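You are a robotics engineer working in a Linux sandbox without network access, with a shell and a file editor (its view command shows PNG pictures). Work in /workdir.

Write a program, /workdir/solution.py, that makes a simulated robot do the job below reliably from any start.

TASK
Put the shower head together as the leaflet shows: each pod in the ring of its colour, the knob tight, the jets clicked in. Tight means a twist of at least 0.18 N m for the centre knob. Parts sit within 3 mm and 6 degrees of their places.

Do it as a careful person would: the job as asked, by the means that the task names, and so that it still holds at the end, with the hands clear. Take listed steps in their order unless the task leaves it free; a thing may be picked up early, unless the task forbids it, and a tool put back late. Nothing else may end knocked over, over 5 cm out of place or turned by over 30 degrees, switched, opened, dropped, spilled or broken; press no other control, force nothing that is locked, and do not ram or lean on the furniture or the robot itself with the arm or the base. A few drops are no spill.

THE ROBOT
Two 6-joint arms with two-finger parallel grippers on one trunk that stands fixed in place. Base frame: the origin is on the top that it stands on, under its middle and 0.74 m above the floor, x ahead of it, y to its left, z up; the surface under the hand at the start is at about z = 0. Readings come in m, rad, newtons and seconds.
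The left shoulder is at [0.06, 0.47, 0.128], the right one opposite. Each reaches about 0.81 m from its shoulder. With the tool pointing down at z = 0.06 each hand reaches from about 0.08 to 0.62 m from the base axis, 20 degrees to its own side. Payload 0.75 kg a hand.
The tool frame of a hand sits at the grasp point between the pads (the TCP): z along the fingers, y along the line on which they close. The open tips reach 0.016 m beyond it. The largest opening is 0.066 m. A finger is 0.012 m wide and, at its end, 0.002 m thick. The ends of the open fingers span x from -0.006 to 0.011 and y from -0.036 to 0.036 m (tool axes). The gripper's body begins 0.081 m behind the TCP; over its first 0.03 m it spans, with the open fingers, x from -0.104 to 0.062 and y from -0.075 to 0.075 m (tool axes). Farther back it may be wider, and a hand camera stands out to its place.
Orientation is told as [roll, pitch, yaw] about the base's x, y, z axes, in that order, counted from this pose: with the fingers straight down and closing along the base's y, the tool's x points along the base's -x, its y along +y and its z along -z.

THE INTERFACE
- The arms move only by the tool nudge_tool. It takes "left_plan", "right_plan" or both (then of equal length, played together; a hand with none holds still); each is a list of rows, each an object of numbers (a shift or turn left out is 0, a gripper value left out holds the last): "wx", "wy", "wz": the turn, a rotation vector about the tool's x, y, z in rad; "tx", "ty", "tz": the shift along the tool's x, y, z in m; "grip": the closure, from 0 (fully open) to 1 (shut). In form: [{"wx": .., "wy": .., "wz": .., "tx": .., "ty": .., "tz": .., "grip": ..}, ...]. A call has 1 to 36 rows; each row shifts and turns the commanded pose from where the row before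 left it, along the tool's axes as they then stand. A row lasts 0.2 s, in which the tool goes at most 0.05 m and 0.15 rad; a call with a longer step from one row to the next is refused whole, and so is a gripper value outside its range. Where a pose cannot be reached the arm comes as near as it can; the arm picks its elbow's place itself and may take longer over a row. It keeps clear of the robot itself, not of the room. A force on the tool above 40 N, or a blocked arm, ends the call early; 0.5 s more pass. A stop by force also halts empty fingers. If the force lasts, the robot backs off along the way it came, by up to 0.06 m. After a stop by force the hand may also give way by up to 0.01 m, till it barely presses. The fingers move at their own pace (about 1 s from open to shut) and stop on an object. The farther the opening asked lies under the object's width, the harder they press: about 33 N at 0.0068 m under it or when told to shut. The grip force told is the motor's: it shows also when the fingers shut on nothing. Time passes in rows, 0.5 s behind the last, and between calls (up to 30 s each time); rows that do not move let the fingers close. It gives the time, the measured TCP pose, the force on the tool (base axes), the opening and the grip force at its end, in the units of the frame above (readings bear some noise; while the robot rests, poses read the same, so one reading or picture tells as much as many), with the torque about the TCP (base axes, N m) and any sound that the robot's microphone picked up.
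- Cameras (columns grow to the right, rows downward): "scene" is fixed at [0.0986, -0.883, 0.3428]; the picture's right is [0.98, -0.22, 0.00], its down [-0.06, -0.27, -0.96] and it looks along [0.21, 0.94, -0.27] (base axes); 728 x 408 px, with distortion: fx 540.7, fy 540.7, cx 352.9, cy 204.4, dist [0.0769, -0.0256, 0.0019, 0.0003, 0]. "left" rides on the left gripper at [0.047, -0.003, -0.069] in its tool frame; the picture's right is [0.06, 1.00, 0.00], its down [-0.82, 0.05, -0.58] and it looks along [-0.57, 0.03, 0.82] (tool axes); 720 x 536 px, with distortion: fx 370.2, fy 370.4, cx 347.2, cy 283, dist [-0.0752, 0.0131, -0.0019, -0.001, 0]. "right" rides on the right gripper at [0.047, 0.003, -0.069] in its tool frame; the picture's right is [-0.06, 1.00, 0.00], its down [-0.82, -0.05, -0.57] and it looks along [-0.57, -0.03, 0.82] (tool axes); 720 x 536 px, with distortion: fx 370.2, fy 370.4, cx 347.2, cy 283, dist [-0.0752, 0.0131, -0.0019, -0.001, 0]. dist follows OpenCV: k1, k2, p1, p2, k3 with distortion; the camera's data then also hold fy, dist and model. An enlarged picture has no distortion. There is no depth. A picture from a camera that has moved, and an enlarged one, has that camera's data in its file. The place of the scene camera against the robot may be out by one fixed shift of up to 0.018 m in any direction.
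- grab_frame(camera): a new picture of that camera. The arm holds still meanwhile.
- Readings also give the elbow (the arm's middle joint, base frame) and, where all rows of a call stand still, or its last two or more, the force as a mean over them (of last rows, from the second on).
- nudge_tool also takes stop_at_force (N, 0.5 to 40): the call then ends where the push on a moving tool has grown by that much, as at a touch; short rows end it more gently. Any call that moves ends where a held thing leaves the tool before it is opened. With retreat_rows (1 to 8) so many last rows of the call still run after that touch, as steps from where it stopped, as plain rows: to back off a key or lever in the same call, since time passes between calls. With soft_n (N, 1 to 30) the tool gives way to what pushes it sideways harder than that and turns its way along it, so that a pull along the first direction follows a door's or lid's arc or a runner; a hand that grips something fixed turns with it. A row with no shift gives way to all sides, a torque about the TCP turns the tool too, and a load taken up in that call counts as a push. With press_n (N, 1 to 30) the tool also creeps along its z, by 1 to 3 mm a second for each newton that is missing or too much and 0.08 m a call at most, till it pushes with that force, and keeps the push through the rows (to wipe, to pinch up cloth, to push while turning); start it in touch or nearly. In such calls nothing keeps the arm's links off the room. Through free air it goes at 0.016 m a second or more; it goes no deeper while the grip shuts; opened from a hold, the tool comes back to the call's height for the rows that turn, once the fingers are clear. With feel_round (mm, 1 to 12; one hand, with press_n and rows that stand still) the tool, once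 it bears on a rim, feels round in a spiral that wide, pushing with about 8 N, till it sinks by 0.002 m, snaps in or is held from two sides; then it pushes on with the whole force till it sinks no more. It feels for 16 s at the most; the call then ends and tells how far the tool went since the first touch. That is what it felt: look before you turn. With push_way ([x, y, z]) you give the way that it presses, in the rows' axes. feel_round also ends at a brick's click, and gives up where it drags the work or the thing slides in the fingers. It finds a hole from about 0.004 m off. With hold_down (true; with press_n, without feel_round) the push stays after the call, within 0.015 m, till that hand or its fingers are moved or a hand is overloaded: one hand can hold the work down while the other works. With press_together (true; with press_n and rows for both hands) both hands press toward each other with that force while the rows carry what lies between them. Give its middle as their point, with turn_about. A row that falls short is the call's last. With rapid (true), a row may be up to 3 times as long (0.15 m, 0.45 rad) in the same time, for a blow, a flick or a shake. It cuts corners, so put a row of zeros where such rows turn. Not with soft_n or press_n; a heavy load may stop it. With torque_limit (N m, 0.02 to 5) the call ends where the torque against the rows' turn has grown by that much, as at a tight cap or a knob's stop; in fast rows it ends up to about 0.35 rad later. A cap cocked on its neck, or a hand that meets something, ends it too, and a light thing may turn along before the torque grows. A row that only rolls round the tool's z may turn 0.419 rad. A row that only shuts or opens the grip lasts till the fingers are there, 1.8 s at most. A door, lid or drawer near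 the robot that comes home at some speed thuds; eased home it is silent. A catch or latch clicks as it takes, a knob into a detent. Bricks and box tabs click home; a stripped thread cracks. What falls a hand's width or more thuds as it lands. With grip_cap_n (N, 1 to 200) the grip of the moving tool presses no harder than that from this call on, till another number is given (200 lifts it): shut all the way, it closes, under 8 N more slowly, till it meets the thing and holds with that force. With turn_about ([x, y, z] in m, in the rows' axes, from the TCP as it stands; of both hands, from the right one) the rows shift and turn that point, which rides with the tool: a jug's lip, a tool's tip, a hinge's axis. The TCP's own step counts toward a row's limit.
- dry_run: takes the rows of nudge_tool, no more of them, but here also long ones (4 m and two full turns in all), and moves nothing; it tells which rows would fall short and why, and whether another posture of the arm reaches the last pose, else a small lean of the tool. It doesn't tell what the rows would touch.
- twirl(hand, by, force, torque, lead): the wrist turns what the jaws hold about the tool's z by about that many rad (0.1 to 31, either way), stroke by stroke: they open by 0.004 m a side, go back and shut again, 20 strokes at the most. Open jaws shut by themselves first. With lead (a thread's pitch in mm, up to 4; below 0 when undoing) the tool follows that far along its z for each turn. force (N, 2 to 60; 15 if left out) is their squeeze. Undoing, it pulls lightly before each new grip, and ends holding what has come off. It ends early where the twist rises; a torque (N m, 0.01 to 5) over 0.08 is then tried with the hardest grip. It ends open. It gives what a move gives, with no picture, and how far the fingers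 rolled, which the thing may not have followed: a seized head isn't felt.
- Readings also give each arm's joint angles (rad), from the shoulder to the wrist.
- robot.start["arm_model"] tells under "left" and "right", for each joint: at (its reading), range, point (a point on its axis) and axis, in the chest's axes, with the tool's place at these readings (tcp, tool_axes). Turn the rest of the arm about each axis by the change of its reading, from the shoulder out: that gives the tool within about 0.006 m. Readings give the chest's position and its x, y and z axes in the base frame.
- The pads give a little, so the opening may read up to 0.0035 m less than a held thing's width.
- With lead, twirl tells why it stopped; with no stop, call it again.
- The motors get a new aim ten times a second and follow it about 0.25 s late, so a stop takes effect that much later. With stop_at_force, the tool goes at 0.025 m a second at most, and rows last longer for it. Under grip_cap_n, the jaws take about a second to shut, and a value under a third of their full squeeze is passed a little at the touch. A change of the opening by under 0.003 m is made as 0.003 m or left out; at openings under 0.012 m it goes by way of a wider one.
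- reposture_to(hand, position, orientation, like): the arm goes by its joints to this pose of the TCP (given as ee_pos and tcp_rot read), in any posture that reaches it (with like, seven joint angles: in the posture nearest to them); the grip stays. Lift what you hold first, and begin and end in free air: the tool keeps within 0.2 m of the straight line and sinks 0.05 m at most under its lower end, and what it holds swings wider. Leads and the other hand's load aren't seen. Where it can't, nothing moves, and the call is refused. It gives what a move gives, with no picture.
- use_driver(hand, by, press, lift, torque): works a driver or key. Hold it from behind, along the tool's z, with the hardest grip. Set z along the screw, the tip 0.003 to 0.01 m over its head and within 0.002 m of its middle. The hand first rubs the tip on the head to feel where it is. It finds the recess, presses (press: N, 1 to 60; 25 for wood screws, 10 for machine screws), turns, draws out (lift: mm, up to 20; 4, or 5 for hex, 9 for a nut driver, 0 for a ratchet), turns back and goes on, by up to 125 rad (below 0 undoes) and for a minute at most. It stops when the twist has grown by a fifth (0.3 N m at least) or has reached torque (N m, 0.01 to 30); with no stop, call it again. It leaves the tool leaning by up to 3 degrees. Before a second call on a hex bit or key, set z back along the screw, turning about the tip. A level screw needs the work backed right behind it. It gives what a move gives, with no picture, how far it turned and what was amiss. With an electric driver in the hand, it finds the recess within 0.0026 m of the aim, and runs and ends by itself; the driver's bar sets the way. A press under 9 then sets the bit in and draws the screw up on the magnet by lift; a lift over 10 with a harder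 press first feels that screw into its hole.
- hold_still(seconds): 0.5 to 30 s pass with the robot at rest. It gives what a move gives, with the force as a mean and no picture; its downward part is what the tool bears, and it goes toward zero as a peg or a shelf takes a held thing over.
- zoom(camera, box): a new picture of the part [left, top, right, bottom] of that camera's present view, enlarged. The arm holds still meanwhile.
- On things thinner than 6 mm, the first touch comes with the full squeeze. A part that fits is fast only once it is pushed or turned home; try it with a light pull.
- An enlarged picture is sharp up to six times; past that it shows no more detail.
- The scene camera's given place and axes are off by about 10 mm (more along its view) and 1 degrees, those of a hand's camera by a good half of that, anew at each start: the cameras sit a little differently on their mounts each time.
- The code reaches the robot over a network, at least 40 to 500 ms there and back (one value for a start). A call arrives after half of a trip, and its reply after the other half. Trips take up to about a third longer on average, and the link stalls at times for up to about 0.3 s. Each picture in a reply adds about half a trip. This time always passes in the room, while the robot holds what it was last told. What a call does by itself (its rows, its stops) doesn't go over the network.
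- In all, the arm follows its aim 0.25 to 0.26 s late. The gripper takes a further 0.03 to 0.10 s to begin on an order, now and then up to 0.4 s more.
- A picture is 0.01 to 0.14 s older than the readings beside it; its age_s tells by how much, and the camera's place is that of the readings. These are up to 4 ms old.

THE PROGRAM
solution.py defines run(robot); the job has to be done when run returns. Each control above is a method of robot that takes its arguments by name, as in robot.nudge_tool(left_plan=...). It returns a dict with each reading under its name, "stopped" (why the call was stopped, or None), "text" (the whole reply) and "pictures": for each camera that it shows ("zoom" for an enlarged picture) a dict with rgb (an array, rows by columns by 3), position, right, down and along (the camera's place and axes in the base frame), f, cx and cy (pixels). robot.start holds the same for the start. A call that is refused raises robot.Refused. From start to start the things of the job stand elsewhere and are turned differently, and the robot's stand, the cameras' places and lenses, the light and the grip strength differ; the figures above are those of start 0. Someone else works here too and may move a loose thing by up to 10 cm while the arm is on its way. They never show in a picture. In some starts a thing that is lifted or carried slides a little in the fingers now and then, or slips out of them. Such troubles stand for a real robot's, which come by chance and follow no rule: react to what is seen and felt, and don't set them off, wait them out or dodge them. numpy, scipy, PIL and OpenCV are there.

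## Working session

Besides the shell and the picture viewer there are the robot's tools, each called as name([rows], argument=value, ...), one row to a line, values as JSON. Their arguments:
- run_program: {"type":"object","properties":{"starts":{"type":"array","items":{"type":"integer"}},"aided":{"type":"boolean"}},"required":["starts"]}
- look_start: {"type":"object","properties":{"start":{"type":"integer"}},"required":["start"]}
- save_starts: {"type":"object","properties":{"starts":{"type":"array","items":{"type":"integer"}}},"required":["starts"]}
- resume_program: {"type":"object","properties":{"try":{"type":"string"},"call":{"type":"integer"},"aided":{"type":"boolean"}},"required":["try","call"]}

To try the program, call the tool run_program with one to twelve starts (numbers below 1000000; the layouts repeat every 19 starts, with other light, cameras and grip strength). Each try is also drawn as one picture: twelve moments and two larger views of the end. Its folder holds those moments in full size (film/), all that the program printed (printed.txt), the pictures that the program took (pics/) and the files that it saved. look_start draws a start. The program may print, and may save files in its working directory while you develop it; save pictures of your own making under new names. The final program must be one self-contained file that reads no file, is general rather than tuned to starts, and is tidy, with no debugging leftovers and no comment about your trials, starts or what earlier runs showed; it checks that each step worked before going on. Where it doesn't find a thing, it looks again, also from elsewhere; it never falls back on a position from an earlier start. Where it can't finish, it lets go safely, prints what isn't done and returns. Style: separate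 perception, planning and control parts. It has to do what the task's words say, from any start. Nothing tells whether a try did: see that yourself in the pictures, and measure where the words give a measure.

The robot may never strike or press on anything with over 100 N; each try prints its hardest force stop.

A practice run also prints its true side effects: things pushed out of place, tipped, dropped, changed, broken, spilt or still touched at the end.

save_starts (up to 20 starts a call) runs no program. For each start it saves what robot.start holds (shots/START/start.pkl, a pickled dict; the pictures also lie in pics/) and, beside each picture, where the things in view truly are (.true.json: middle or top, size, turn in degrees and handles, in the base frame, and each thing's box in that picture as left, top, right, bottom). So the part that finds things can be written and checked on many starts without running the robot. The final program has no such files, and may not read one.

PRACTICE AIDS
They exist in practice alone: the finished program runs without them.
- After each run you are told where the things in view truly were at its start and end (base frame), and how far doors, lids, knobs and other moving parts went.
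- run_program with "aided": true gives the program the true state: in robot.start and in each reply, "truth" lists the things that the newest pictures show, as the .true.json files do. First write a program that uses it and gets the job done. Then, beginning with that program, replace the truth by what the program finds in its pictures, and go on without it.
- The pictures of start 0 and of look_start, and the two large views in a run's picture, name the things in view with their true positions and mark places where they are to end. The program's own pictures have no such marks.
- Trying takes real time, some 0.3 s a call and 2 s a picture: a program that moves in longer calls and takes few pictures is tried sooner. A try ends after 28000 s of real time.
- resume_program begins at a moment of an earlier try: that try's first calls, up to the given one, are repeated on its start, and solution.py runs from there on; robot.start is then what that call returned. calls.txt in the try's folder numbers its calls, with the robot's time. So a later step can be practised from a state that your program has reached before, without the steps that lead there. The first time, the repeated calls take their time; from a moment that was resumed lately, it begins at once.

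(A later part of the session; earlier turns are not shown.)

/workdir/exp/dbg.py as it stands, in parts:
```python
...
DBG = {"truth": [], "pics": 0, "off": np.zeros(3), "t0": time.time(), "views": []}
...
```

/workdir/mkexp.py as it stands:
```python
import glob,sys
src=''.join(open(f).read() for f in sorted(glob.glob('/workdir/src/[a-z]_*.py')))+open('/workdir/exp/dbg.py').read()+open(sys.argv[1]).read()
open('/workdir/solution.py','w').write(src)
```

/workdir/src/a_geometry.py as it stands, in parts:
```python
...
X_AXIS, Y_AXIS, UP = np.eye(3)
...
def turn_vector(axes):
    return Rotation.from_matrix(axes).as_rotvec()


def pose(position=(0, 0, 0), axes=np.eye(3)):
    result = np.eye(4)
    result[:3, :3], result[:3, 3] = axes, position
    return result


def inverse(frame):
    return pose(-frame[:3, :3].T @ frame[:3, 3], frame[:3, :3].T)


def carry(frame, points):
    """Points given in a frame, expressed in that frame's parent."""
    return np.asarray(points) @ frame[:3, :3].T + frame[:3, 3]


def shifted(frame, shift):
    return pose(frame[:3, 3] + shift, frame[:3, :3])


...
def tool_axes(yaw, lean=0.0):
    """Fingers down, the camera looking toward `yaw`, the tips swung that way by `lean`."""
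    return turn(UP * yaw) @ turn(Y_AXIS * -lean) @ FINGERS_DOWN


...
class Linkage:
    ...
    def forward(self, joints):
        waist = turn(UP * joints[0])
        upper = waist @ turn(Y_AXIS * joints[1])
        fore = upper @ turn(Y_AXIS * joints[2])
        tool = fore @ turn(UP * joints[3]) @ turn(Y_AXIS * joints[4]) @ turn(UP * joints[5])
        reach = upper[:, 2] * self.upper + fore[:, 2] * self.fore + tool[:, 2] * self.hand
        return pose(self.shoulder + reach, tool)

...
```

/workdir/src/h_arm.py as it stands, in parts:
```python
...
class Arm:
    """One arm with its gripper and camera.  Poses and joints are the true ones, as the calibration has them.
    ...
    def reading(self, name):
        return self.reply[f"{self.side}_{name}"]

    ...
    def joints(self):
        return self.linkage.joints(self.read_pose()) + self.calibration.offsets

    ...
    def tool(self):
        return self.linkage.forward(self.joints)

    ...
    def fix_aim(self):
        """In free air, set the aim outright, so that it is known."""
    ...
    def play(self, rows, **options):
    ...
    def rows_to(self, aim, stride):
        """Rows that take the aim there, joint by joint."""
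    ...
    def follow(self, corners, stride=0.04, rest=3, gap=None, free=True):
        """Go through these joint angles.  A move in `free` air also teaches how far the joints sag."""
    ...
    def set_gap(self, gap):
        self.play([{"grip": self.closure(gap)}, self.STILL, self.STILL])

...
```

```bash
cd /workdir && cat src/g_plan.py; cat exp/dbg.py exp/experiment.py exp/e7.py
```

```text
# =============================================================================
# Planning: paths and viewpoints
# =============================================================================

WIDE_OPEN = 66 * MM
SIGHT_LINE = unit(np.array([-0.27, 0, 1]))


def leeway(scene, points):
    return scene.clearance(points) - scene.trespass(points)


def plan_route(linkage, scene, start, goal, carried):
    """Corners of a path in joint angles, along which the `carried` points (tool frame) keep clear."""
    def room(joints):
        return leeway(scene, carry(linkage.forward(joints), carried))

    def tightest(corners, enough):
        least = np.inf
        for a, b in zip(corners, corners[1:]):
            count = int(np.abs((b - a) * (35, 35, 25, 15, 15, 8)).sum()) + 2
            for joints in np.linspace(a, b, count):
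                least = min(least, room(joints))
                if least < enough:
                    return least
        return least

    wanted = min(12 * MM, room(start) - MM, room(goal) - MM)
    best, best_room = None, -np.inf
    for rise, draw_in in sorted(product((0, 0.05, 0.1, 0.17, 0.26, 0.4), (0, 0.3, 0.7)), key=lambda way: way[0] + way[1] / 2):
        detour = np.array([0, -rise - draw_in / 2, draw_in, 0, rise - draw_in / 2, 0])
        corners = [start, *np.clip([start + detour, goal + detour], Linkage.LOW, Linkage.HIGH), goal] if detour.any() else [start, goal]
        least = min(tightest(corners, best_room), tightest(corners[1:-1], best_room) - 0.5 * (12 * MM - wanted))
        if least > best_room:
            best, best_room = corners, least
        if least >= wanted:
            break
    if best_room < wanted - 15 * MM:
        raise Setback("no free way for the hand")
    return best[1:]


@dataclass
class Viewpoint:
    tool: np.ndarray
    joints: np.ndarray
    ray: np.ndarray


def viewpoints(calibration, scene, point, distances, leans):
    """Free poses of the open hand from which its camera sees a point."""
    linkage, camera, hand = calibration.linkage, calibration.mount[:3, 3], hand_points(WIDE_OPEN)
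    found = []
    for distance, lean, swing in product(distances, leans, np.arange(-150, 151, 15) * DEG):
        axes = tool_axes(linkage.bearing(point) + swing, lean)
        tool = pose(point - axes @ (camera + SIGHT_LINE * distance), axes)
        joints = linkage.joints(tool)
        if linkage.allows(joints) and joints[2] > 0.3 and scene.in_plain_view(point, carry(tool, camera)):
            points = carry(tool, hand)
            if scene.clearance(points) > 15 * MM - scene.doubt / 2 and not scene.trespass(points):
                found.append(Viewpoint(tool, joints, axes @ SIGHT_LINE))
    return found


def varied_viewpoints(choices, count):
    """Viewpoints whose postures differ as much as can be, in an order that spares the wrist."""
    chosen = sorted(choices, key=lambda spot: abs(spot.joints[5]))[:1]
    while 0 < len(chosen) < min(count, len(choices)):
        chosen.append(max(choices, key=lambda spot: min(np.linalg.norm((spot.joints - other.joints) * (2, 2, 1, 2, 1, 0.6))
                                                        for other in chosen)))
    return sorted(chosen, key=lambda spot: spot.joints[5])


def next_viewpoint(choices, joints, rays_so_far, facing=np.zeros(3)):
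    """A steep viewpoint near the present posture that looks another way, and if asked against `facing`."""
    def cost(spot):
        nearest = min((np.arccos(np.clip(spot.ray @ ray, -1, 1)) for ray in rays_so_far), default=np.pi)
        return (np.linalg.norm(spot.joints - joints) + 3 * (1 + spot.tool[2, 2])
                + 30 * max(35 * DEG - nearest, 0) / max(len(rays_so_far), 1) ** 2 + 15 * spot.ray @ facing)
    return min(choices, key=cost)


# =============================================================================
# Planning: taking a part and setting it down
# =============================================================================

FINGER_END = 16 * MM
PAD_MIDDLE = 3 * MM
LETTING_GO = 7 * MM
AMPLE_ROOM = 3 * MM
LIFT = 25 * MM
DEPTHS = np.array([4.5, 2.5]) * MM
SEATING_LEANS = np.array([0, -10, 10, -20, 20]) * DEG
RIGHTING_LEANS = np.array([-40, 40, -50, 50]) * DEG
ANY_LEANS = np.r_[RIGHTING_LEANS, np.array([0, -15, 15, -30, 30, -90, 90, -130, 130, -140, 140]) * DEG]


@dataclass
class Hold:
    """A way to hold a part, as the tool's poses in the part's frame: one for each turn about its axis."""

    tools: list
    width: float
    cost: float


def holds_on(shape, leans, off_axis=PAD_MIDDLE):
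    """Holds across a part's round side, the tool leaning from its axis by each of `leans`."""
    radius, upper, lower = shape.grip
    spins = np.arange(0, 2 * np.pi - 0.01, shape.period if shape is ROTOR else 15 * DEG)
    holds = []
    for lean, depth in product(leans, DEPTHS):
        pinch = UP * (upper + (lower - upper) * abs(lean) / np.pi)
        axes = tool_axes(0, lean)
        tool = pose(pinch - axes @ (off_axis, 0, FINGER_END - depth), axes)
        cost = min(abs(lean), 60 * DEG) / (20 * DEG) + (DEPTHS[0] - depth) / (2 * MM)
        holds.append(Hold([pose(axes=turn(UP * spin)) @ tool for spin in spins], 2 * radius, cost))
    return holds


def holds_by_the_ends(shape):
    """Holds on the two flat faces of a small part that lies on its side."""
    sideways = [pose(axes=turn(X_AXIS * side * np.pi / 2)) @ pose((-PAD_MIDDLE, 0, DEPTHS[0] - FINGER_END)) for side in (-1, 1)]
    return [Hold([pose(shape.middle, turn(UP * spin)) @ tool for spin in np.arange(0, 360, 15) * DEG], shape.height, 4)
            for tool in sideways if shape.girth < shape.height]


def levelled(body):
    """The same body turned about its axis till its y axis is level, where its turn does not matter."""
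    if body.shape.girth > body.shape.height or not DEG < tilt(body.frame) < 179 * DEG:
        return body
    level = unit(np.cross(UP, body.axis))
    return Body(body.shape, pose(body.frame[:3, 3], np.c_[np.cross(level, body.axis), level, body.axis]), body.score)


@dataclass
class Place:
    """Where a part is to go.  It comes straight down from `approach` and has to be centred at `gate` above it."""

    body: Body
    approach: float = LIFT
    gate: float = 0.0
    tolerance: float = 1.5 * MM
    worth: float = 0.0
    keyed: bool = False

    def release_pose(self, tool, held):
        """The pose nearest to `tool` at which the held part is in this place."""
        axes, goal = (tool @ held.frame)[:3, :3], self.body.frame[:3, :3]
        axes = goal if self.keyed else goal @ axes_along(goal.T @ axes[:, 2]).T @ goal.T @ axes
        return pose(self.body.frame[:3, 3], axes) @ inverse(held.frame)


def merit(linkage, scene, tool, hand, approach, least):
    """How good a pose is for the hand to be let down into; -inf if it has less than `least` room."""
    slant = np.pi - tilt(tool)
    if slant > 56 * DEG:
        return -np.inf
    joints = linkage.joints(shifted(tool, UP * approach))
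    if not (linkage.allows(joints) and linkage.allows(linkage.joints(tool))):
        return -np.inf
    points, room = carry(tool, hand), AMPLE_ROOM
    for lift in (0, 6 * MM, 14 * MM, LIFT):
        room = min(room, scene.clearance(points + UP * lift))
        if room < least:
            return -np.inf
    strain = 6 * max(0.6 - joints[2], 0) + (joints[3] / 1.1) ** 2 + (joints[5] / 2.0) ** 2
    return (1.5 * (room - AMPLE_ROOM) - 0.3 * scene.trespass(points)) / MM - strain - slant / (30 * DEG) - 5 * abs(tool[2, 1])


def merits(linkage, scene, body, hold, margin, least, approach=LIFT):
    """The merit of each turn of a hold on a body, the fingers `margin` wider than the body."""
    hand, scene = hand_points(hold.width + margin), scene.having(body)
    return np.array([merit(linkage, scene, body.frame @ tool, hand, approach, least) for tool in hold.tools])


@dataclass
class Errand:
    """A hand takes a part at `grasp`, from `opening`, and brings it to a place."""

    side: str
    grasp: np.ndarray
    opening: float
    width: float
    place: Place
    merit: float


def best_errand(side, linkage, scene, part, holds, places, least):
    """The best way for one arm to bring a part to one of these places, or None."""
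    best = None
    for hold in sorted(holds, key=lambda hold: hold.cost):
        if not places or best and best.merit > max(place.worth for place in places) - hold.cost - 1:
            break
        wide, narrow = (merits(linkage, scene, part, hold, margin, least) for margin in (2 * LETTING_GO, LETTING_GO))
        taking = np.maximum(wide, narrow - 1.5)
        for place in places if np.isfinite(taking).any() else ():
            leaving = merits(linkage, scene, place.body, hold, LETTING_GO, least, place.approach)
            totals = taking + (leaving if place.keyed else leaving.max()) + place.worth - hold.cost
            k = totals.argmax()
            if totals[k] > (best.merit if best else -np.inf):
                opening = hold.width + LETTING_GO * (2 if wide[k] == taking[k] else 1)
                best = Errand(side, part.frame @ hold.tools[k], opening, hold.width, place, totals[k])
    return best


def free_spots(scene, shape, linkages, near, count=3):
    """Level, free spots in easy reach of these arms."""
    def worth(spot):
        room = scene.room_at(spot) - shape.girth
        stretch = sum(max(abs(apart(linkage.shoulder, spot) - 0.42) - 0.08, 0) for linkage in linkages)
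        return -np.inf if room < 4 * MM else min(room - 0.04, 0) / 0.006 - stretch / 0.025 - apart(spot, near) / 0.15

    grid = [scene.floor(np.array([x, y, 0])) for x in np.arange(0.14, 0.45, 0.015) for y in np.arange(-0.33, 0.2, 0.015)]
    spots = []
    for value, spot in sorted(((worth(spot), spot) for spot in grid), key=lambda pair: -pair[0]):
        if np.isfinite(value) and len(spots) < count and all(apart(spot, other) > 0.06 for other, _ in spots):
            spots.append((spot, value))
    return spots


def standing_places(shape, spots):
    return [Place(Body(shape, pose(spot)), worth=worth) for spot, worth in spots]


def lying_places(shape, spots, linkage, scene):
    """Places on its side from which this arm can stand a part up."""
    places = []
    for (spot, worth), way in product(spots[:2], circle(1, 12)):
        body = levelled(body_at(shape, spot + UP * shape.girth, axes_along(np.r_[way, 0])))
        onward = max(merits(linkage, scene, body, hold, LETTING_GO, -MM).max() for hold in holds_on(shape, RIGHTING_LEANS))
        places.append(Place(body, worth=worth + onward))
    return sorted((place for place in places if np.isfinite(place.worth)), key=lambda place: -place.worth)[:14]


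def plan_errand(linkages, fitter, scene, part, seat):
    """The next errand for a part: to its seat by the `fitter` arm, else to stand free, else to lie free."""
    shape, part = part.shape, levelled(part)
    seating = holds_on(shape, [0], 0) if shape is KNOB else holds_on(shape, SEATING_LEANS)
    sides = sorted(linkages, key=lambda side: apart(linkages[side].shoulder, part.middle) - 0.1 * (side == fitter))

    def errands(least):
        yield best_errand(fitter, linkages[fitter], scene, part, seating, [seat], least)
        spots = {side: free_spots(scene, shape, {linkages[side], linkages[fitter]}, part.middle) for side in sides}
        for side in sides:
            yield best_errand(side, linkages[side], scene, part, holds_on(shape, ANY_LEANS), standing_places(shape, spots[side]), least)
        for side in sides if tilt(part.frame) > 45 * DEG else ():
            places = lying_places(shape, spots[side], linkages[fitter], scene)
            yield best_errand(side, linkages[side], scene, part, holds_on(shape, ANY_LEANS) + holds_by_the_ends(shape), places, least)

    for least, lowest_merit in ((0.5 * MM, -14), (-1 * MM, -25), (-3 * MM, -np.inf)):
        for errand in errands(least):
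            if errand and errand.merit > lowest_merit + errand.place.worth:
                return errand
    raise Setback("no way to take hold of it")


def plan_release(linkage, scene, tool, held, width, place):
    """The best pose of the tool that sets the held part in a place, or None."""
    frame = place.body.frame
    nearest = inverse(frame) @ place.release_pose(tool, held)
    spins = [0] if place.keyed else np.arange(-180, 180, 7.5) * DEG
    hold = Hold([pose(axes=turn(UP * spin)) @ nearest for spin in spins], width, 0)
    totals = merits(linkage, scene, place.body, hold, LETTING_GO, -1.5 * MM, place.approach) - 0.2 * np.abs(spins)
    return frame @ hold.tools[totals.argmax()] if np.isfinite(totals.max()) else None


# ---- debugging aids
import pickle, time, os
np.set_printoptions(precision=2, suppress=True, linewidth=220)
DBG = {"truth": [], "pics": 0, "off": np.zeros(3), "t0": time.time(), "views": []}
NAMES = {"white pod": "mineral bead pod", "black pod": "carbon bead pod", "brown pod": "clay bead pod", "rotor": "massage rotor", "jet": "jet nozzle"}
def log(*a):
    print("[%d p%d]" % (getattr(DBG.get("robot"), "_n", 0), DBG["pics"]), *a, flush=True)
def saw(reply, arm):
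    DBG["pics"] += 1
    for t in reply.get("truth") or []:
        if "centre" in t:
            DBG["truth"] = [u for u in DBG["truth"] if u["name"] != t["name"] or (t["name"] == "jet nozzle" and apart(u["centre"], t["centre"]) > 0.008)] + [t]
    p = {k: v for k, v in reply["pictures"]["zoom"].items() if k != "rgb"}
    p.update(n=DBG["robot"]._n, side=arm.side, gap=arm.gap, errors=arm.calibration.errors.copy(), mount=arm.calibration.given_mount, truth=reply.get("truth"))
    with open("views.pkl", "ab") as f: pickle.dump(p, f)
def true_of(kind, body):
    ts = [t for t in DBG["truth"] if t["name"] == NAMES.get(kind.name, kind.name)]
    if not ts: return ""
    t = min(ts, key=lambda t: apart(t["centre"], body.middle))
    return "| truth off %s tilt %s" % ((body.middle - t["centre"]) / MM, t.get("tilt"))
def log_fit(tag, kind, body, colour):
    log(tag, kind.name, "score %.2f col %.2f" % (body.score, colour), body.middle / MM, "tilt %.1f" % (tilt(body.frame) / DEG), true_of(kind, body))
def log_stock(bench):
    for kind, bodies in bench.stock.items():
        ts = [t for t in DBG["truth"] if t["name"] == NAMES.get(kind.name, kind.name)]
        log("stock", kind.name, " ".join("%.2f%s(%d,%d)" % (b.score, "*" if any(apart(t["centre"], b.middle) < 0.012 for t in ts) else "", *(b.middle[:2] / MM)) for b in bodies))
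def log_errand(e, part, seat):
    log("errand", e.side, "SEAT" if e.place is seat else "to %s tilt %d" % (e.place.body.middle / MM, tilt(e.place.body.frame) / DEG), "merit %.1f" % e.merit, "open %.0f" % (e.opening / MM), "psi %.0f slant %.0f" % (np.arccos(np.clip(-e.grasp[:3, 2] @ part.axis, -1, 1)) / DEG, 180 - tilt(e.grasp) / DEG), "t=%.0f" % (time.time() - DBG["t0"]))
class _P(pickle.Pickler):
    def persistent_id(self, o):
        if o is DBG["robot"]: return "robot"
        if isinstance(o, (Shape, Kind)): return next(k for k, v in globals().items() if v is o)
        if isinstance(o, type) and globals().get(o.__name__) is o: return o.__name__
class _U(pickle.Unpickler):
    def persistent_load(self, k): return DBG["robot"] if k == "robot" else globals()[k]
def checkpoint(bench, robot, tag):
    log("=====", tag, "t=%.0f clock=%s" % (time.time() - DBG["t0"], bench.arms["right"].reply.get("clock")))
    with open("state%d.pkl" % robot._n, "wb") as f: _P(f).dump(bench)
def restore(bench, robot):
    DBG["robot"] = robot
    return bench
def make_bench(robot):
    DBG["robot"] = robot
    if RESUME:
        import io
        return _U(io.BytesIO(RESUME)).load()
    with open("start.pkl", "wb") as f: pickle.dump({k: v for k, v in robot.start.items() if k != "pictures"}, f)
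    return Bench(robot)
def experiment(fitter, arm, kind, release, held, seat):
    foot = held.frame[:3, 3]
    def tell(tag):
        log("   EXP", tag, (carry(arm.tool, foot) - carry(release, foot)) / MM, arm.reading("force"), arm.reading("moment"), "gap", arm.gap / MM, arm.reply["stopped"], "|", [l for l in arm.reply["text"].split("\n") if not l.startswith(("left_", "right_", "chest", "clock"))])
    tell("start")
    if kind is CENTRE_KNOB:
        for k in range(4):
            arm.reply = arm.robot.twirl(hand=arm.side, by=31, force=15, torque=0.25, lead=1.0)
            tell("twirl"); arm.look(seat.body.middle, 0.03)
            if "twist" in arm.reply["text"] and "N m" in arm.reply["text"] and k: break
    else:
        for f in (10, 20, 30):
            arm.reply = arm.robot.nudge_tool(right_plan=[{"tx": 0}] * 10, press_n=f, push_way=(arm.tool[:3, :3].T @ -UP).tolist())
            tell("press %d" % f); arm.look(seat.body.middle, 0.03)
            if "click" in arm.reply["text"]: break
    arm.forget_aim()
def run(robot):
    DBG["robot"]=robot
    np.set_printoptions(precision=1)
    a=Arm(robot,'right')
    a.fix_aim()
    T=pose([0.56,-0.47,0.12],tool_axes(0));T=pose([0.33,-0.12,0.17],tool_axes(np.arctan2(.35,.27)))
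    A=a.linkage.joints(T)
    a.follow([A],free=False)
    def stair(tag,key,step,n,still=12):
        a.aim_known=False;a.sag[1]=0.025;a.fix_aim();a.play([a.STILL]*10)
        q0=a.joints;T0=a.tool;print(tag)
        for k in range(n+1):
            a.play([{key:step if k else 0.0}]+[a.STILL]*still)
            D=inverse(T0)@a.tool;R=T0[:3,:3].T
            if still>5 or k%8==0: print('  %5.2f'%(k*step*1e3),'q',(a.joints-q0)*1e3,'p',D[:3,3]*1e3,'F',R@a.reading('force'),'M',(R@a.reading('moment'))*100)
    stair('roll','wz',0.001,14)
    stair('side','ty',0.00025,14)
    stair('side long','ty',0.00025,40,1)
    stair('side long tiny','ty',0.00004,40,1)
    stair('roll long','wz',0.002,32,1)
    stair('radial','tx',0.00025,14)
```

```bash
cd /workdir && cat runs/011_start4/printed.txt | cut -c1-200; ls runs
```

```text
roll
   0.00 q [0. 0. 0. 0. 0. 0.] p [0. 0. 0.] F [-3.1  0.2 -1.1] M [1.1 8.  1. ]
   1.00 q [-0.6  1.7 -0.8  0.   2.1  0.4] p [ 0.2 -0.3  0.5] F [-2.4 -0.  -1. ] M [ 1.7  8.8 -1. ]
   2.00 q [-0.6  1.7 -0.8  0.   2.1  0.4] p [ 0.2 -0.3  0.5] F [-2.3 -0.1  0.3] M [2.4 3.2 0. ]
   3.00 q [-0.6  1.7 -0.8  0.   2.1  0.4] p [ 0.2 -0.3  0.5] F [-3.3  0.3 -0.4] M [ 3.6 11.1 -1. ]
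   4.00 q [-0.6  1.7 -0.8  0.   2.1  0.4] p [ 0.2 -0.3  0.5] F [-3.3  0.8 -1.5] M [ 4.9  6.3 -1.9]
   5.00 q [-0.6  1.7 -0.5  0.   1.8  0.4] p [ 0.2 -0.3  0.6] F [-2.8 -0.5 -0.9] M [-0.5  9.2 -0. ]
   6.00 q [-0.4  1.   0.2 -2.9  0.8  6.9] p [ 0.2 -0.8  0.5] F [-0.9  0.7 -0.1] M [-1.7 -8.8 -3. ]
   7.00 q [-0.4  1.   0.2 -2.9  0.8  6.9] p [ 0.2 -0.8  0.5] F [-0.1 -0.2  0.9] M [-2.9 -5.4  2. ]
   8.00 q [-0.4  1.   0.2 -2.9  0.8  6.9] p [ 0.2 -0.8  0.5] F [-0.9 -0.2  0.4] M [-2.4 -9.6  2. ]
   9.00 q [-0.4  1.   0.2 -2.9  0.8  6.9] p [ 0.2 -0.8  0.5] F [-1.5  0.2  0.1] M [ -0.2 -10.    1. ]
  10.00 q [-0.4  1.   0.2 -2.9  0.8  6.9] p [ 0.2 -0.8  0.5] F [-0.7  0.4  0.2] M [-3.1 -9.  -0. ]
  11.00 q [-0.4  1.   0.2 -2.9  0.8  6.9] p [ 0.2 -0.8  0.5] F [-1.5  0.  -0.4] M [-4.5 -9.1 -1.1]
  12.00 q [-0.4  1.   0.2 -2.9  0.8  6.9] p [ 0.2 -0.8  0.5] F [-1.6  0.2  0.9] M [-1.1 -8.  -0. ]
  13.00 q [-0.4  1.   0.2 -2.9  0.8  6.9] p [ 0.2 -0.8  0.5] F [-1.5  0.4 -0.8] M [-0.3 -8.6 -1. ]
  14.00 q [-0.4  0.7  0.6 -0.8  0.7  9.7] p [ 0.2 -0.3  0.5] F [-1.4 -0.8 -0.4] M [ 2.6 -3.2 -0.9]
side
   0.00 q [0. 0. 0. 0. 0. 0.] p [0. 0. 0.] F [-2.9  0.2 -0.8] M [ 4.9  7.7 -2.9]
   0.25 q [0. 0. 0. 0. 0. 0.] p [0. 0. 0.] F [-1.8  0.2 -1.4] M [2.9 5.3 0. ]
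   0.50 q [0. 0. 0. 0. 0. 0.] p [0. 0. 0.] F [-2.2 -0.3 -0.5] M [2.3 4.5 2. ]
   0.75 q [0. 0. 0. 0. 0. 0.] p [0. 0. 0.] F [-3.1 -0.3 -1.6] M [3.7 4.7 1.1]
   1.00 q [ 0.4  0.  -0.  -1.   0.   2.5] p [ 0. -0.  0.] F [-2.1  0.2 -1.3] M [1. 3. 4.]
   1.25 q [ 0.4  0.  -0.  -1.   0.   2.5] p [ 0. -0.  0.] F [-1.9  0.1  0.2] M [ 2.4  4.5 -4. ]
   1.50 q [ 0.4  0.  -0.  -1.   0.   2.5] p [ 0. -0.  0.] F [-2.5 -0.7 -1.1] M [-0.5  4.2 -2. ]
   1.75 q [ 0.4  0.  -0.  -1.   0.   2.5] p [ 0. -0.  0.] F [-2.1  0.  -0.5] M [ 3.1  3.9 -2. ]
   2.00 q [ 1.  -0.8  6.3 -0.9 -3.4  3.1] p [0.8 0.2 1.5] F [-2.  -0.2 -0.8] M [2.2 5.9 0. ]
   2.25 q [ 1.  -0.8  6.3 -0.9 -3.4  3.1] p [0.8 0.2 1.5] F [-1.4 -0.4 -0. ] M [1.2 1.6 1. ]
   2.50 q [ 1.  -0.8  6.3 -0.9 -3.4  3.1] p [0.8 0.2 1.5] F [-2.  -0.1 -0.4] M [ 0.2 -1.4 -1. ]
   2.75 q [ 1.5 -1.   6.5 -0.9 -3.5  5.6] p [0.8 0.5 1.5] F [-2.3 -1.  -0. ] M [ 1.3  1.6 -1. ]
   3.00 q [ 1.5 -1.   6.5 -0.9 -3.5  5.6] p [0.8 0.5 1.5] F [-1.4 -0.5 -0.3] M [6.7 3.6 0.1]
   3.25 q [ 1.5 -1.   6.5 -0.9 -3.5  5.6] p [0.8 0.5 1.5] F [-1.6 -0.2  0.4] M [ 1.4  0.2 -1. ]
   3.50 q [ 2.1 -0.8  6.3 -0.9 -3.4  6.2] p [0.8 0.7 1.5] F [-1.6 -1.2 -0.6] M [ 2.1 -5.5 -2.9]
side long
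   0.00 q [0. 0. 0. 0. 0. 0.] p [0. 0. 0.] F [-3.1  0.2 -0.6] M [0.6 7.2 1. ]
   2.00 q [ 0.3  0.1  5.6  0.1 -1.7  0.3] p [0.9 0.1 1.7] F [-1.9 -0.3 -1. ] M [2.2 5.9 0. ]
   4.00 q [ 2.9 -0.4  6.   0.1 -1.6  2.9] p [1.1 1.3 1.6] F [-3.  -0.6 -0.8] M [ 2.5  3.1 -1. ]
   6.00 q [ 7.  -0.3  6.6  0.2 -4.2  6.9] p [0.8 3.1 1.8] F [-1.4 -0.2  0.5] M [ 0.4 -2.8 -4. ]
   8.00 q [10.   0.1  6.2  0.3 -4.3 10. ] p [0.7 4.4 1.9] F [-2.8 -0.2  0.2] M [ 3.9 -3.1  0.1]
  10.00 q [15.1  0.1  5.2  0.3 -3.3 13.1] p [0.7 6.7 1.6] F [-1.9  0.6  0.8] M [ 1.6 -1.3 -1. ]
side long tiny
   0.00 q [0. 0. 0. 0. 0. 0.] p [0. 0. 0.] F [-3.2  0.4 -1.1] M [4.6 9.1 2.1]
   0.32 q [ 0.2 -0.2  0.6  0.  -0.4  0.2] p [0.1 0.1 0.1] F [-3.5  0.  -1.4] M [ 4.2  8.3 -4.9]
   0.64 q [ 0.2 -0.2  0.6  0.  -0.4  0.2] p [0.1 0.1 0.1] F [-3.3  0.5 -1.3] M [ 1.1  9.4 -2. ]
   0.96 q [ 0.2 -0.2  0.6  0.  -0.4  0.2] p [0.1 0.1 0.1] F [-3.   0.8 -1.5] M [ 4.2  8.3 -5.9]
   1.28 q [ 0.2 -0.2  0.6  0.  -0.4  0.2] p [0.1 0.1 0.1] F [-3.   0.  -1.4] M [5.1 4.9 0.1]
   1.60 q [ 0.  -0.4  1.   0.  -0.6  0. ] p [0.1 0.  0.1] F [-3.2  0.6 -0.7] M [ 4.1  8.3 -2.9]
roll long
   0.00 q [0. 0. 0. 0. 0. 0.] p [0. 0. 0.] F [-2.8  0.7 -1.3] M [-1.3  4.8  3. ]
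  16.00 q [-0.3 -0.8  1.1 -0.8 -1.3 11.8] p [ 0.  -0.3  0. ] F [-1.   0.2 -0.4] M [-1.8 -2.4 -2. ]
  32.00 q [-0.3 -0.2  0.6 -0.3 -0.3 29.7] p [ 0.1 -0.2  0.1] F [-3.7 -0.1 -1.3] M [0.5 2.2 0. ]
  48.00 q [-0.2 -0.2  0.7 -2.  -0.1 42. ] p [ 0.1 -0.5  0.1] F [-1.   1.   0.6] M [-4.4 -5.5  1.9]
  64.00 q [ 0.  -0.4  0.6 -1.6  1.2 58.2] p [ 0.4 -0.3  0. ] F [ 0.  -0.1 -0.2] M [-4.9 -7.7  2.9]
radial
   0.00 q [0. 0. 0. 0. 0. 0.] p [0. 0. 0.] F [-1.8 -0.4 -0.3] M [-4.9 -1.  -1.1]
   0.25 q [0. 0. 0. 0. 0. 0.] p [0. 0. 0.] F [-1.2 -0.1 -0. ] M [ 0.7  0.7 -1. ]
   0.50 q [0. 0. 0. 0. 0. 0.] p [0. 0. 0.] F [-1.4 -0.6 -0.5] M [ 2.3 -2.  -1.9]
   0.75 q [ 0.4 -0.2  2.3  0.2 -0.2  0.4] p [0.5 0.2 0.6] F [-1.8 -1.  -0.6] M [-3.6 -0.9  3.9]
   1.00 q [ 0.4 -0.2  2.3  0.2 -0.2  0.4] p [0.5 0.2 0.6] F [-1.6  0.3  0.1] M [-2.8 -0.2 -0.1]
   1.25 q [0.3 0.1 3.2 0.4 0.6 0.2] p [0.9 0.1 1. ] F [-3.5  1.  -0.9] M [-2.9  1.3 -0.1]
   1.50 q [0.3 0.1 3.2 0.4 0.6 0.2] p [0.9 0.1 1. ] F [-4.   1.  -0.7] M [-2.3  3.4 -2.1]
   1.75 q [ 0.1 -0.6  7.   0.5 -0.5  0.1] p [1.6 0.  1.8] F [-3.   0.3 -0.9] M [-5.3  6.1  1.8]
   2.00 q [ 0.1 -0.6  7.   0.5 -0.5  0.1] p [1.6 0.  1.8] F [-3.8  0.3 -0.9] M [ 1.9  5.1 -1. ]
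   2.25 q [ 0.1 -0.6  7.   0.5 -0.5  0.1] p [1.6 0.  1.8] F [-4.3  0.3 -0.1] M [-0.5  7.1  3.9]
   2.50 q [ 0.1 -0.6  7.   0.5 -0.5  0.1] p [1.6 0.  1.8] F [-3.7 -0.1 -1.1] M [0.2 9.2 0.9]
   2.75 q [-0.4 -0.6 10.2  0.8 -0.6 -0.5] p [ 2.3 -0.2  2.8] F [-4.5  1.1 -1.1] M [-0.6 11.3 -1.1]
   3.00 q [-0.4 -0.6 10.2  0.8 -0.6 -0.5] p [ 2.3 -0.2  2.8] F [-3.7  0.1 -2.4] M [0.2 9.2 0.9]
   3.25 q [-0.4 -0.6 10.2  0.8 -0.6 -0.5] p [ 2.3 -0.2  2.8] F [-3.8 -0.2 -0.9] M [-2.5  7.6 -3.1]
   3.50 q [-0.3 -0.3 14.5  0.1 -1.2 -0.3] p [ 3.2 -0.4  4.2] F [-4.2  1.  -1. ] M [-1.3 11.9 -2.1]
002_start0
003_start0
004_start0
004_start3
005_start3
006_start14
007_start0
007_start1
007_start11
007_start13
007_start15
007_start16
007_start2
007_start3
007_start5
007_start9
008_start0
008_start4
009_start4
010_start4
011_start4
```

```bash
cd /workdir && cat > exp/e8.py <<'EOF'
def run(robot):
    DBG["robot"]=robot
    np.set_printoptions(precision=1)
    a=Arm(robot,'right')
    a.fix_aim()
    T=pose([0.36,-0.10,0.15],tool_axes(np.arctan2(.37,.30)))
    A=a.linkage.joints(T)
    E=np.eye(6)*1e-3
    def go(aims,still=8,stride=0.04,hold=0):
        rows=[]
        for x in aims: rows+=a.rows_to(x,stride)+[a.STILL]*hold
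        a.play(rows+[a.STILL]*still)
    def degauss(c,amp,n=8):
        return [c+amp*(1-k/n)*(-1)**k for k in range(n+1)]
    go([A]); go(degauss(A,np.array([10,50,20,12,14,12])*1e-3),hold=1)
    print('centre',(a.joints-A)*1e3)
    for j in (3,4,2,0):
        go(degauss(A,np.array([10,50,20,12,14,12])*1e-3),hold=1)
        q0=a.joints; out=[]; oth=[]
        for k in range(1,17):
            x=A+E[j]*k
            go([x-E[1]*7,x])
            d=(a.joints-q0)*1e3; out.append(d[j]); oth.append(np.abs(np.delete(d,j)).max())
        print('stair',j,np.array(out),'others',max(oth).round(1))
    rng=np.random.default_rng(1)
    foot=np.array([0,0,0.02])
    def trial(tag,fn,n=10):
        R=[];P=[];D=[]
        for k in range(n):
            x=A+rng.normal(size=6)*0.003*(1,0,1,1,1,1)
            fn(x); R.append((a.joints-x)*1e3)
            p0=carry(a.tool,foot); P.append(T[:3,:3].T@(p0-carry(a.linkage.forward(x),foot))*1e3)
            go([x+E[1]*12],stride=0.0025); D.append(T[:3,:3].T@(carry(a.tool,foot)-p0)*1e3)
        print(tag,'mean',np.mean(R,0),'sd',np.std(R,0),'tip sd',np.std(P,0).round(2).tolist(),'dip',np.mean(D,0),np.std(D,0).round(2).tolist())
    amp=np.array([10,0,18,12,14,12])*1e-3
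    kick=np.array([12,60,-20,14,18,14])*1e-3
    def deg(x):
        go([x-E[1]*60]+degauss(x-E[1]*60,amp),hold=1,still=0); go([x],stride=0.004)
    def kik(x):
        go([x-kick],still=2); go([x],stride=0.004)
    def kik2(x):
        go([x-kick],still=2); go([x],stride=0.04)
    def kik3(x):
        go([x-kick],still=2); go([x-E[1]*60],stride=0.0022,still=3); go([x-E[1]*60-kick*(.25,0,.25,.25,.25,.25)],still=0); go([x-kick*(.25,0,.25,.25,.25,.25)],stride=0.004)
    trial('degauss',deg); trial('kick slow',kik); trial('kick fast',kik2); trial('kick relax',kik3)
EOF
python mkexp.py exp/e8.py
```

```text
(no output)
```

run_program(starts=[4,0,7], aided=true)

```text
start 4: the program ran to its end; ended at 635 s after 211 calls; force stops 0; side effects: none; picture: runs/012_start4/film.png
truly, at the start (base frame, m): clay bead pod middle [0.193, 0.195, 0.008], turned 27.0 degrees; mineral bead pod middle [0.192, 0.119, 0.008], turned 72.0 degrees; carbon bead pod middle [0.246, 0.259, 0.02], turned 95.0 degrees; flow limiter middle [0.313, 0.106, 0.02], turned 176.0 degrees; channel plate middle [0.342, 0.25, 0.02], turned -33.0 degrees; massage rotor middle [0.374, 0.067, 0.018], turned -113.0 degrees; spray plate middle [0.365, -0.228, 0.019], turned -156.0 degrees; jet nozzle middle [0.483, 0.032, 0.02], turned 93.0 degrees; jet nozzle middle [0.241, -0.16, 0.02], turned -123.0 degrees; jet nozzle middle [0.233, -0.227, 0.02], turned 0.0 degrees; jet nozzle middle [0.307, -0.319, 0.02], turned 107.0 degrees; centre knob middle [0.479, -0.333, 0.021], turned -62.0 degrees; shower head body middle [0.354, -0.07, 0.044], turned -90.0 degrees; shower head parts board middle [0.36, -0.07, 0.015], turned -90.0 degrees; shower head leaflet middle [0.631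, -0.079, 0.133], turned -89.0 degrees; small yellow t-shirt middle [0.295, 0.417, 0.03], its own corners (two of the hem, then the upper outer ends) [[0.241, 0.401, 0.001], [0.254, 0.463, 0.001], [0.277, 0.512, 0.001], [0.34, 0.399, 0.001]], the middle of its top edge [0.283, 0.468, 0.033], 21% lying open
truly, at the end (base frame, m): clay bead pod middle [0.193, 0.195, 0.008], turned 27.0 degrees; mineral bead pod middle [0.192, 0.119, 0.008], turned 72.0 degrees; carbon bead pod middle [0.246, 0.259, 0.02], turned 95.0 degrees; flow limiter middle [0.313, 0.106, 0.02], turned 176.0 degrees; channel plate middle [0.342, 0.25, 0.02], turned -33.0 degrees; massage rotor middle [0.374, 0.067, 0.018], turned -113.0 degrees; spray plate middle [0.365, -0.228, 0.019], turned -156.0 degrees; jet nozzle middle [0.483, 0.032, 0.02], turned 93.0 degrees; centre knob middle [0.479, -0.333, 0.021], turned -62.0 degrees; shower head body middle [0.354, -0.07, 0.044], turned -90.0 degrees; shower head parts board middle [0.36, -0.07, 0.015], turned -90.0 degrees; shower head leaflet middle [0.631, -0.079, 0.133], turned -89.0 degrees; small yellow t-shirt middle [0.295, 0.417, 0.03], its own corners (two of the hem, then the upper outer ends) [[0.241, 0.401, 0.001], [0.254, 0.463, 0.001], [0.277, 0.512, 0.001], [0.34, 0.399, 0.001]], the middle of its top edge [0.283, 0.468, 0.033], 21% lying open
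centre [-0.5 25.5  6.9  0.1 -2.5  2. ]
stair 3 [ 3.   4.   4.   4.   4.   4.   7.  11.  12.1 12.1 13.1 13.1 13.1 16.1 18.1 18.1] others 6.0
stair 4 [-6.7 -2.1 -5.3 -5.2 -2.7 -2.7 -4.2 -0.4  4.1  6.3  2.6  5.2  5.9 12.5 14.7 14.6] others 16.9
stair 2 [ 7.   8.9  7.  12.1 14.3 14.8 14.1 14.8 17.8 17.9 17.6 16.6 16.6 19.6 19.6 21.8] others 7.1
stair 0 [ 0.   0.   0.   2.4  2.4  5.9  6.5  6.9  7.2  9.3  9.6 11.8 13.  14.3 16.1 16.4] others 7.4
degauss mean [ 0.2  2.9 13.7  1.  -7.1 -1. ] sd [0.7 4.4 4.3 1.  1.6 1.8] tip sd [0.83, 0.42, 1.42] dip [ 0.2 -0.1  6.4] [0.41, 0.14, 1.81]
kick slow mean [-2.8  6.9 15.6  1.1 -8.7 -4.8] sd [1.5 1.9 3.  1.9 2.4 2.5] tip sd [0.3, 0.65, 0.49] dip [-0.4  0.3  5.4] [0.33, 0.33, 0.55]
kick fast mean [-6.1  6.8 11.9 -0.2 -5.9 -7.6] sd [1.1 3.8 5.2 1.3 3.6 2.3] tip sd [0.66, 0.53, 1.02] dip [-0.5  0.8  5.2] [0.33, 0.49, 1.09]
kick relax mean [ -4.8   2.3  22.1  -3.  -13.3  -6.2] sd [1.2 4.4 7.1 0.8 3.5 3.3] tip sd [1.21, 0.58, 0.87] dip [0.2 1.3 5.3] [0.39, 0.66, 1.06]

start 0: the program ran to its end; ended at 552 s after 211 calls; force stops 0; side effects: none; picture: runs/012_start0/film.png
truly, at the start (base frame, m): clay bead pod middle [0.229, 0.215, 0.02], turned -23.0 degrees; mineral bead pod middle [0.274, 0.014, 0.02], turned 134.0 degrees; carbon bead pod middle [0.212, 0.065, 0.012], turned 143.0 degrees; flow limiter middle [0.468, 0.138, 0.02], turned 24.0 degrees; channel plate middle [0.475, 0.25, 0.02], turned -6.0 degrees; massage rotor middle [0.408, 0.14, 0.018], turned 179.0 degrees; spray plate middle [0.373, -0.225, 0.019], turned 25.0 degrees; jet nozzle middle [0.275, -0.21, 0.022], turned -90.0 degrees; jet nozzle middle [0.268, -0.146, 0.02], turned -169.0 degrees; jet nozzle middle [0.23, -0.21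, 0.02], turned 62.0 degrees; jet nozzle middle [0.468, -0.323, 0.02], turned -142.0 degrees; centre knob middle [0.453, -0.377, 0.021], turned -150.0 degrees; shower head body middle [0.354, -0.07, 0.044], turned -90.0 degrees; shower head parts board middle [0.36, -0.07, 0.015], turned -90.0 degrees; shower head leaflet middle [0.618, -0.173, 0.133], turned -88.0 degrees; small yellow t-shirt middle [0.295, 0.417, 0.03], its own corners (two of the hem, then the upper outer ends) [[0.241, 0.401, 0.001], [0.254, 0.463, 0.001], [0.277, 0.512, 0.001], [0.34, 0.399, 0.001]], the middle of its top edge [0.283, 0.468, 0.033], 21% lying open
truly, at the end (base frame, m): clay bead pod middle [0.229, 0.215, 0.02], turned -23.0 degrees; mineral bead pod middle [0.274, 0.014, 0.02], turned 134.0 degrees; carbon bead pod middle [0.212, 0.065, 0.012], turned 143.0 degrees; flow limiter middle [0.468, 0.138, 0.02], turned 24.0 degrees; channel plate middle [0.475, 0.25, 0.02], turned -6.0 degrees; massage rotor middle [0.408, 0.14, 0.018], turned 179.0 degrees; spray plate middle [0.373, -0.225, 0.019], turned 25.0 degrees; jet nozzle middle [0.275, -0.21, 0.022], turned -90.0 degrees; jet nozzle middle [0.268, -0.146, 0.02], turned -169.0 degrees; jet nozzle middle [0.23, -0.21, 0.02], turned 62.0 degrees; jet nozzle middle [0.468, -0.323, 0.02], turned -142.0 degrees; centre knob middle [0.453, -0.377, 0.021], turned -150.0 degrees; shower head body middle [0.354, -0.07, 0.044], turned -90.0 degrees; shower head parts board middle [0.36, -0.07, 0.015], turned -90.0 degrees; shower head leaflet middle [0.618, -0.173, 0.133], turned -88.0 degrees; small yellow t-shirt middle [0.295, 0.417, 0.03], its own corners (two of the hem, then the upper outer ends) [[0.241, 0.401, 0.001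], [0.254, 0.463, 0.001], [0.277, 0.512, 0.001], [0.34, 0.399, 0.001]], the middle of its top edge [0.283, 0.468, 0.033], 21% lying open
centre [-0.5 21.5 15.9 -0.  -4.4  0. ]
stair 3 [-1.   1.   2.   4.1  4.1  2.1  4.1  6.2  7.1  6.1 11.1 11.1 11.1 11.1 11.1 11.1] others 5.8
stair 4 [ 0.  -3.1 -1.2  0.9  3.   4.2  3.   5.5  5.1  5.1  7.5 12.3 12.2 12.8 18.4 15.9] others 3.7
stair 2 [ 1.9  0.1  0.5  0.7  0.7  0.7  0.9  3.1  6.6  7.5 11.5 12.6 13.3 14.2 15.3 14.2] others 9.0
stair 0 [-0.1 -0.1  1.1  2.4  5.7  5.3  6.3  6.3  7.1  8.2 11.6 12.1 13.  13.  15.6 15.5] others 8.7
degauss mean [ 0.   6.9  8.7  2.5 -3.5 -0.5] sd [0.9 6.4 5.5 0.9 2.1 1.7] tip sd [1.14, 0.51, 1.76] dip [0.1 0.2 5.1] [0.5, 0.3, 1.81]
kick slow mean [-4.   8.4 11.8  0.5 -5.6 -6.1] sd [1.8 2.9 3.  1.8 3.2 2.4] tip sd [0.31, 0.65, 0.91] dip [0.  0.8 5. ] [0.31, 0.48, 0.82]
kick fast mean [-6.   8.1  8.1  0.6 -0.7 -4.7] sd [1.6 2.  4.  1.4 3.2 2.9] tip sd [0.65, 0.95, 0.6] dip [-0.4  0.6  4.8] [0.29, 0.45, 1.04]
kick relax mean [ -5.3   4.3  16.9  -2.  -11.8  -4.6] sd [1.3 3.6 8.3 0.8 3.7 2.8] tip sd [1.4, 0.5, 1.66] dip [0.3 1.1 5.4] [0.33, 0.37, 1.12]

start 7: the program ran to its end; ended at 563 s after 211 calls; force stops 0; side effects: none; picture: runs/012_start7/film.png
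truly, at the start (base frame, m): clay bead pod middle [0.189, 0.162, 0.008], turned -167.0 degrees; mineral bead pod middle [0.248, 0.242, 0.02], turned -99.0 degrees; carbon bead pod middle [0.236, 0.198, 0.02], turned -117.0 degrees; flow limiter middle [0.377, 0.028, 0.02], turned 0.0 degrees; channel plate middle [0.34, 0.214, 0.02], turned -90.0 degrees; massage rotor middle [0.482, 0.052, 0.018], turned 177.0 degrees; spray plate middle [0.356, -0.281, 0.019], turned 129.0 degrees; jet nozzle middle [0.321, 0.118, 0.02], turned -119.0 degrees; jet nozzle middle [0.257, -0.173, 0.02], turned 60.0 degrees; jet nozzle middle [0.212, -0.407, 0.008], turned -93.0 degrees; jet nozzle middle [0.455, -0.38, 0.02], turned -119.0 degrees; centre knob middle [0.403, -0.391, 0.021], turned -96.0 degrees; shower head body middle [0.354, -0.07, 0.044], turned -90.0 degrees; shower head parts board middle [0.36, -0.07, 0.015], turned -90.0 degrees; shower head leaflet middle [0.63, -0.05, 0.133], turned -89.0 degrees; hand towel middle [0.116, -0.659, 0.433], its own corners [[-0.005, -0.662, 0.305], [0.234, -0.669, 0.307], [0.232, -0.646, 0.315], [-0.002, -0.651, 0.316]], 6% lying open
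truly, at the end (base frame, m): clay bead pod middle [0.189, 0.162, 0.008], turned -167.0 degrees; mineral bead pod middle [0.248, 0.242, 0.02], turned -99.0 degrees; carbon bead pod middle [0.236, 0.198, 0.02], turned -117.0 degrees; flow limiter middle [0.377, 0.028, 0.02], turned 0.0 degrees; channel plate middle [0.34, 0.214, 0.02], turned -90.0 degrees; massage rotor middle [0.482, 0.052, 0.018], turned 177.0 degrees; spray plate middle [0.356, -0.281, 0.019], turned 129.0 degrees; jet nozzle middle [0.321, 0.118, 0.02], turned -119.0 degrees; jet nozzle middle [0.257, -0.173, 0.02], turned 60.0 degrees; jet nozzle middle [0.212, -0.407, 0.008], turned -93.0 degrees; jet nozzle middle [0.455, -0.38, 0.02], turned -119.0 degrees; centre knob middle [0.403, -0.391, 0.021], turned -96.0 degrees; shower head body middle [0.354, -0.07, 0.044], turned -90.0 degrees; shower head parts board middle [0.36, -0.07, 0.015], turned -90.0 degrees; shower head leaflet middle [0.63, -0.05, 0.133], turned -89.0 degrees; small yellow t-shirt middle [0.295, 0.417, 0.03], its own corners (two of the hem, then the upper outer ends) [[0.241, 0.401, 0.001], [0.254, 0.463, 0.001], [0.277, 0.512, 0.001], [0.34, 0.399, 0.001]], the middle of its top edge [0.283, 0.468, 0.033], 21% lying open
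centre [ 1.6 31.2  6.6  3.   1.1 -1.2]
stair 3 [-0.   2.   5.1  7.1  7.1  7.1  9.1  9.1  9.1  9.1  9.1  9.1  9.1  9.1  9.1 17.1] others 7.5
stair 4 [ 3.   4.5  2.   0.3  0.1 13.6 14.2 14.2 14.2 14.2 11.1 18.  18.4 21.7 21.7 20.2] others 11.8
stair 2 [-4.9 -5.2 -4.4 -6.6 -6.  -6.6 -6.3 -6.8 -6.1 -5.9 -3.6 -3.2 -2.2 -2.7 -2.7 -1.2] others 10.2
stair 0 [-0.3 -0.3 -0.3 -0.3 -0.2 -0.3  2.8  2.3  4.2  4.7  4.6  4.8  7.7  7.7  8.3  8.3] others 14.4
degauss mean [ 0.3  3.8 12.4  2.2 -5.7 -1.5] sd [0.9 5.1 5.1 0.8 2.5 2.1] tip sd [0.89, 0.4, 1.12] dip [0.4 0.1 6.3] [0.59, 0.13, 1.45]
kick slow mean [-3.3  7.4 12.8  1.2 -6.6 -6.1] sd [2.8 2.2 3.2 1.4 3.1 2.1] tip sd [0.39, 1.23, 1.03] dip [0.1 0.6 5.1] [0.44, 0.55, 0.82]
kick fast mean [-6.1  5.9 12.8 -1.2 -5.9 -7.3] sd [2.7 5.4 8.1 1.8 5.4 2.9] tip sd [1.18, 1.31, 0.74] dip [-0.5  1.1  4.6] [0.7, 0.67, 1.41]
kick relax mean [ -4.7   2.3  22.6  -2.6 -14.3  -8.8] sd [1.1 3.7 8.3 0.9 5.  2. ] tip sd [1.11, 0.47, 1.4] dip [0.6 1.2 4.9] [0.44, 0.73, 1.54]
```

```bash
cd /workdir
cat > exp/e9.py <<'EOF'
def jac(L,q):
    T=L.forward(q); J=np.zeros((6,6))
    for j in range(6):
        U=L.forward(q+np.eye(6)[j]*1e-5)
        J[:,j]=np.r_[U[:3,3]-T[:3,3],turn_vector(U[:3,:3]@T[:3,:3].T)]/1e-5
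    return J
def run(robot):
    DBG["robot"]=robot
    np.set_printoptions(precision=1)
    a=Arm(robot,'right'); L=a.linkage
    a.fix_aim()
    T=pose([0.31,0.0,0.10],tool_axes(np.arctan2(.47,.25)))
    a.follow([L.joints(shifted(T,UP*.08))],free=False)
    FR=np.array([3.5,19,5,1.5,4.5,5.5])*1e-3; SAG=np.array([0,26,8,1,-2.5,0])*1e-3
    LEAD=FR*(0,1,1,0,-1,0)
    def go(aims,still=8,stride=0.04,hold=0):
        rows=[]
        for x in aims: rows+=a.rows_to(x,stride)+[a.STILL]*hold
        a.play(rows+[a.STILL]*still)
    rng=np.random.default_rng(1)
    foot=np.array([0,0,0.02])
    def trial(tag,h,stride,amp,n=10,m=8):
        R=[];P=[];D=[]
        for k in range(n):
            G=shifted(T,rng.normal(size=3)*0.0015)
            top=L.joints(shifted(G,UP*h)); x=L.joints(G)
            rows=a.rows_to(top-SAG-LEAD,0.04)+[a.STILL]*2
            for i in range(m+1):
                rows+=a.rows_to(top-SAG+amp*(1-i/m)*(-1)**i+LEAD*i/m*0,0.04)+[a.STILL]
            rows+=a.rows_to(top-SAG+LEAD,0.04)+a.rows_to(x-SAG+LEAD,stride)
            a.play(rows+[a.STILL]*7)
            R.append((a.joints-x)*1e3)
            P.append(T[:3,:3].T@(carry(a.tool,foot)-carry(G,foot))*1e3)
            G=shifted(G,-UP*0.005)
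            go([L.joints(G)-SAG+LEAD],stride=0.0026); D.append(T[:3,:3].T@(carry(a.tool,foot)-carry(G,foot))*1e3)
        P,D=np.array(P),np.array(D)
        print(tag,'mean',np.mean(R,0),'sd',np.std(R,0),'tip',P.mean(0),np.std(P,0).round(2).tolist(),'deeper',D.mean(0),np.std(D,0).round(2).tolist(),'diff',np.std(D-P,0).round(2).tolist())
    amp=np.array([10,0,0,12,0,14])*1e-3
    trial('h15 s3',.015,.003,amp)
    trial('h15 s1.6',.015,.0016,amp)
    trial('h15 s3 anti',.015,.003,amp*(1,0,0,-1,0,1))
    trial('h25 s5 m5',.025,.005,amp,m=5)
    # stiffness
    a.set_gap(0)
    G=shifted(T,-UP*(0.10-0.026)); go([L.joints(G)-SAG+LEAD],stride=0.005)
    q0=a.joints; print('touch',a.tool[:3,3]*1e3)
    X=[];Y=[]
    def note(tag):
        w=np.r_[a.reading('force'),a.reading('moment')]; tau=-jac(L,a.joints).T@w
        X.append(a.aim-a.joints);Y.append(tau)
        D=inverse(L.forward(q0))@a.tool
        print(tag,'d',(a.aim-a.joints+SAG)*1e3,'tau',np.round(tau,2).tolist(),'F',T[:3,:3].T@w[:3],'moved',D[:3,3]*1e3,'rot',turn_vector(D[:3,:3])*1e3)
    for d in ((0,40,20,0,0,0),(0,80,40,0,0,0),(0,120,60,0,0,0),(0,120,100,0,0,0),(0,160,100,0,0,0),(20,160,100,0,20,0),(-20,160,100,20,-20,0),(0,160,100,-20,0,20),(0,30,10,0,0,0)):
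        go([q0-SAG+np.array(d)*1e-3],stride=0.01); note('push')
    go([L.joints(shifted(G,UP*.02))-SAG-LEAD]); go([L.joints(G)-SAG+LEAD],stride=0.005); q0=a.joints
    for f in (8,20):
        a.reply=robot.nudge_tool(right_plan=[a.STILL]*10,press_n=f); note('press_n'); print([l for l in a.reply["text"].split("\n") if not l.startswith(("left_", "right_", "chest"))])
    a.reply=robot.nudge_tool(right_plan=[{'tz':-0.03}]*3)
EOF
python mkexp.py exp/e9.py
```

```text
(no output)
```

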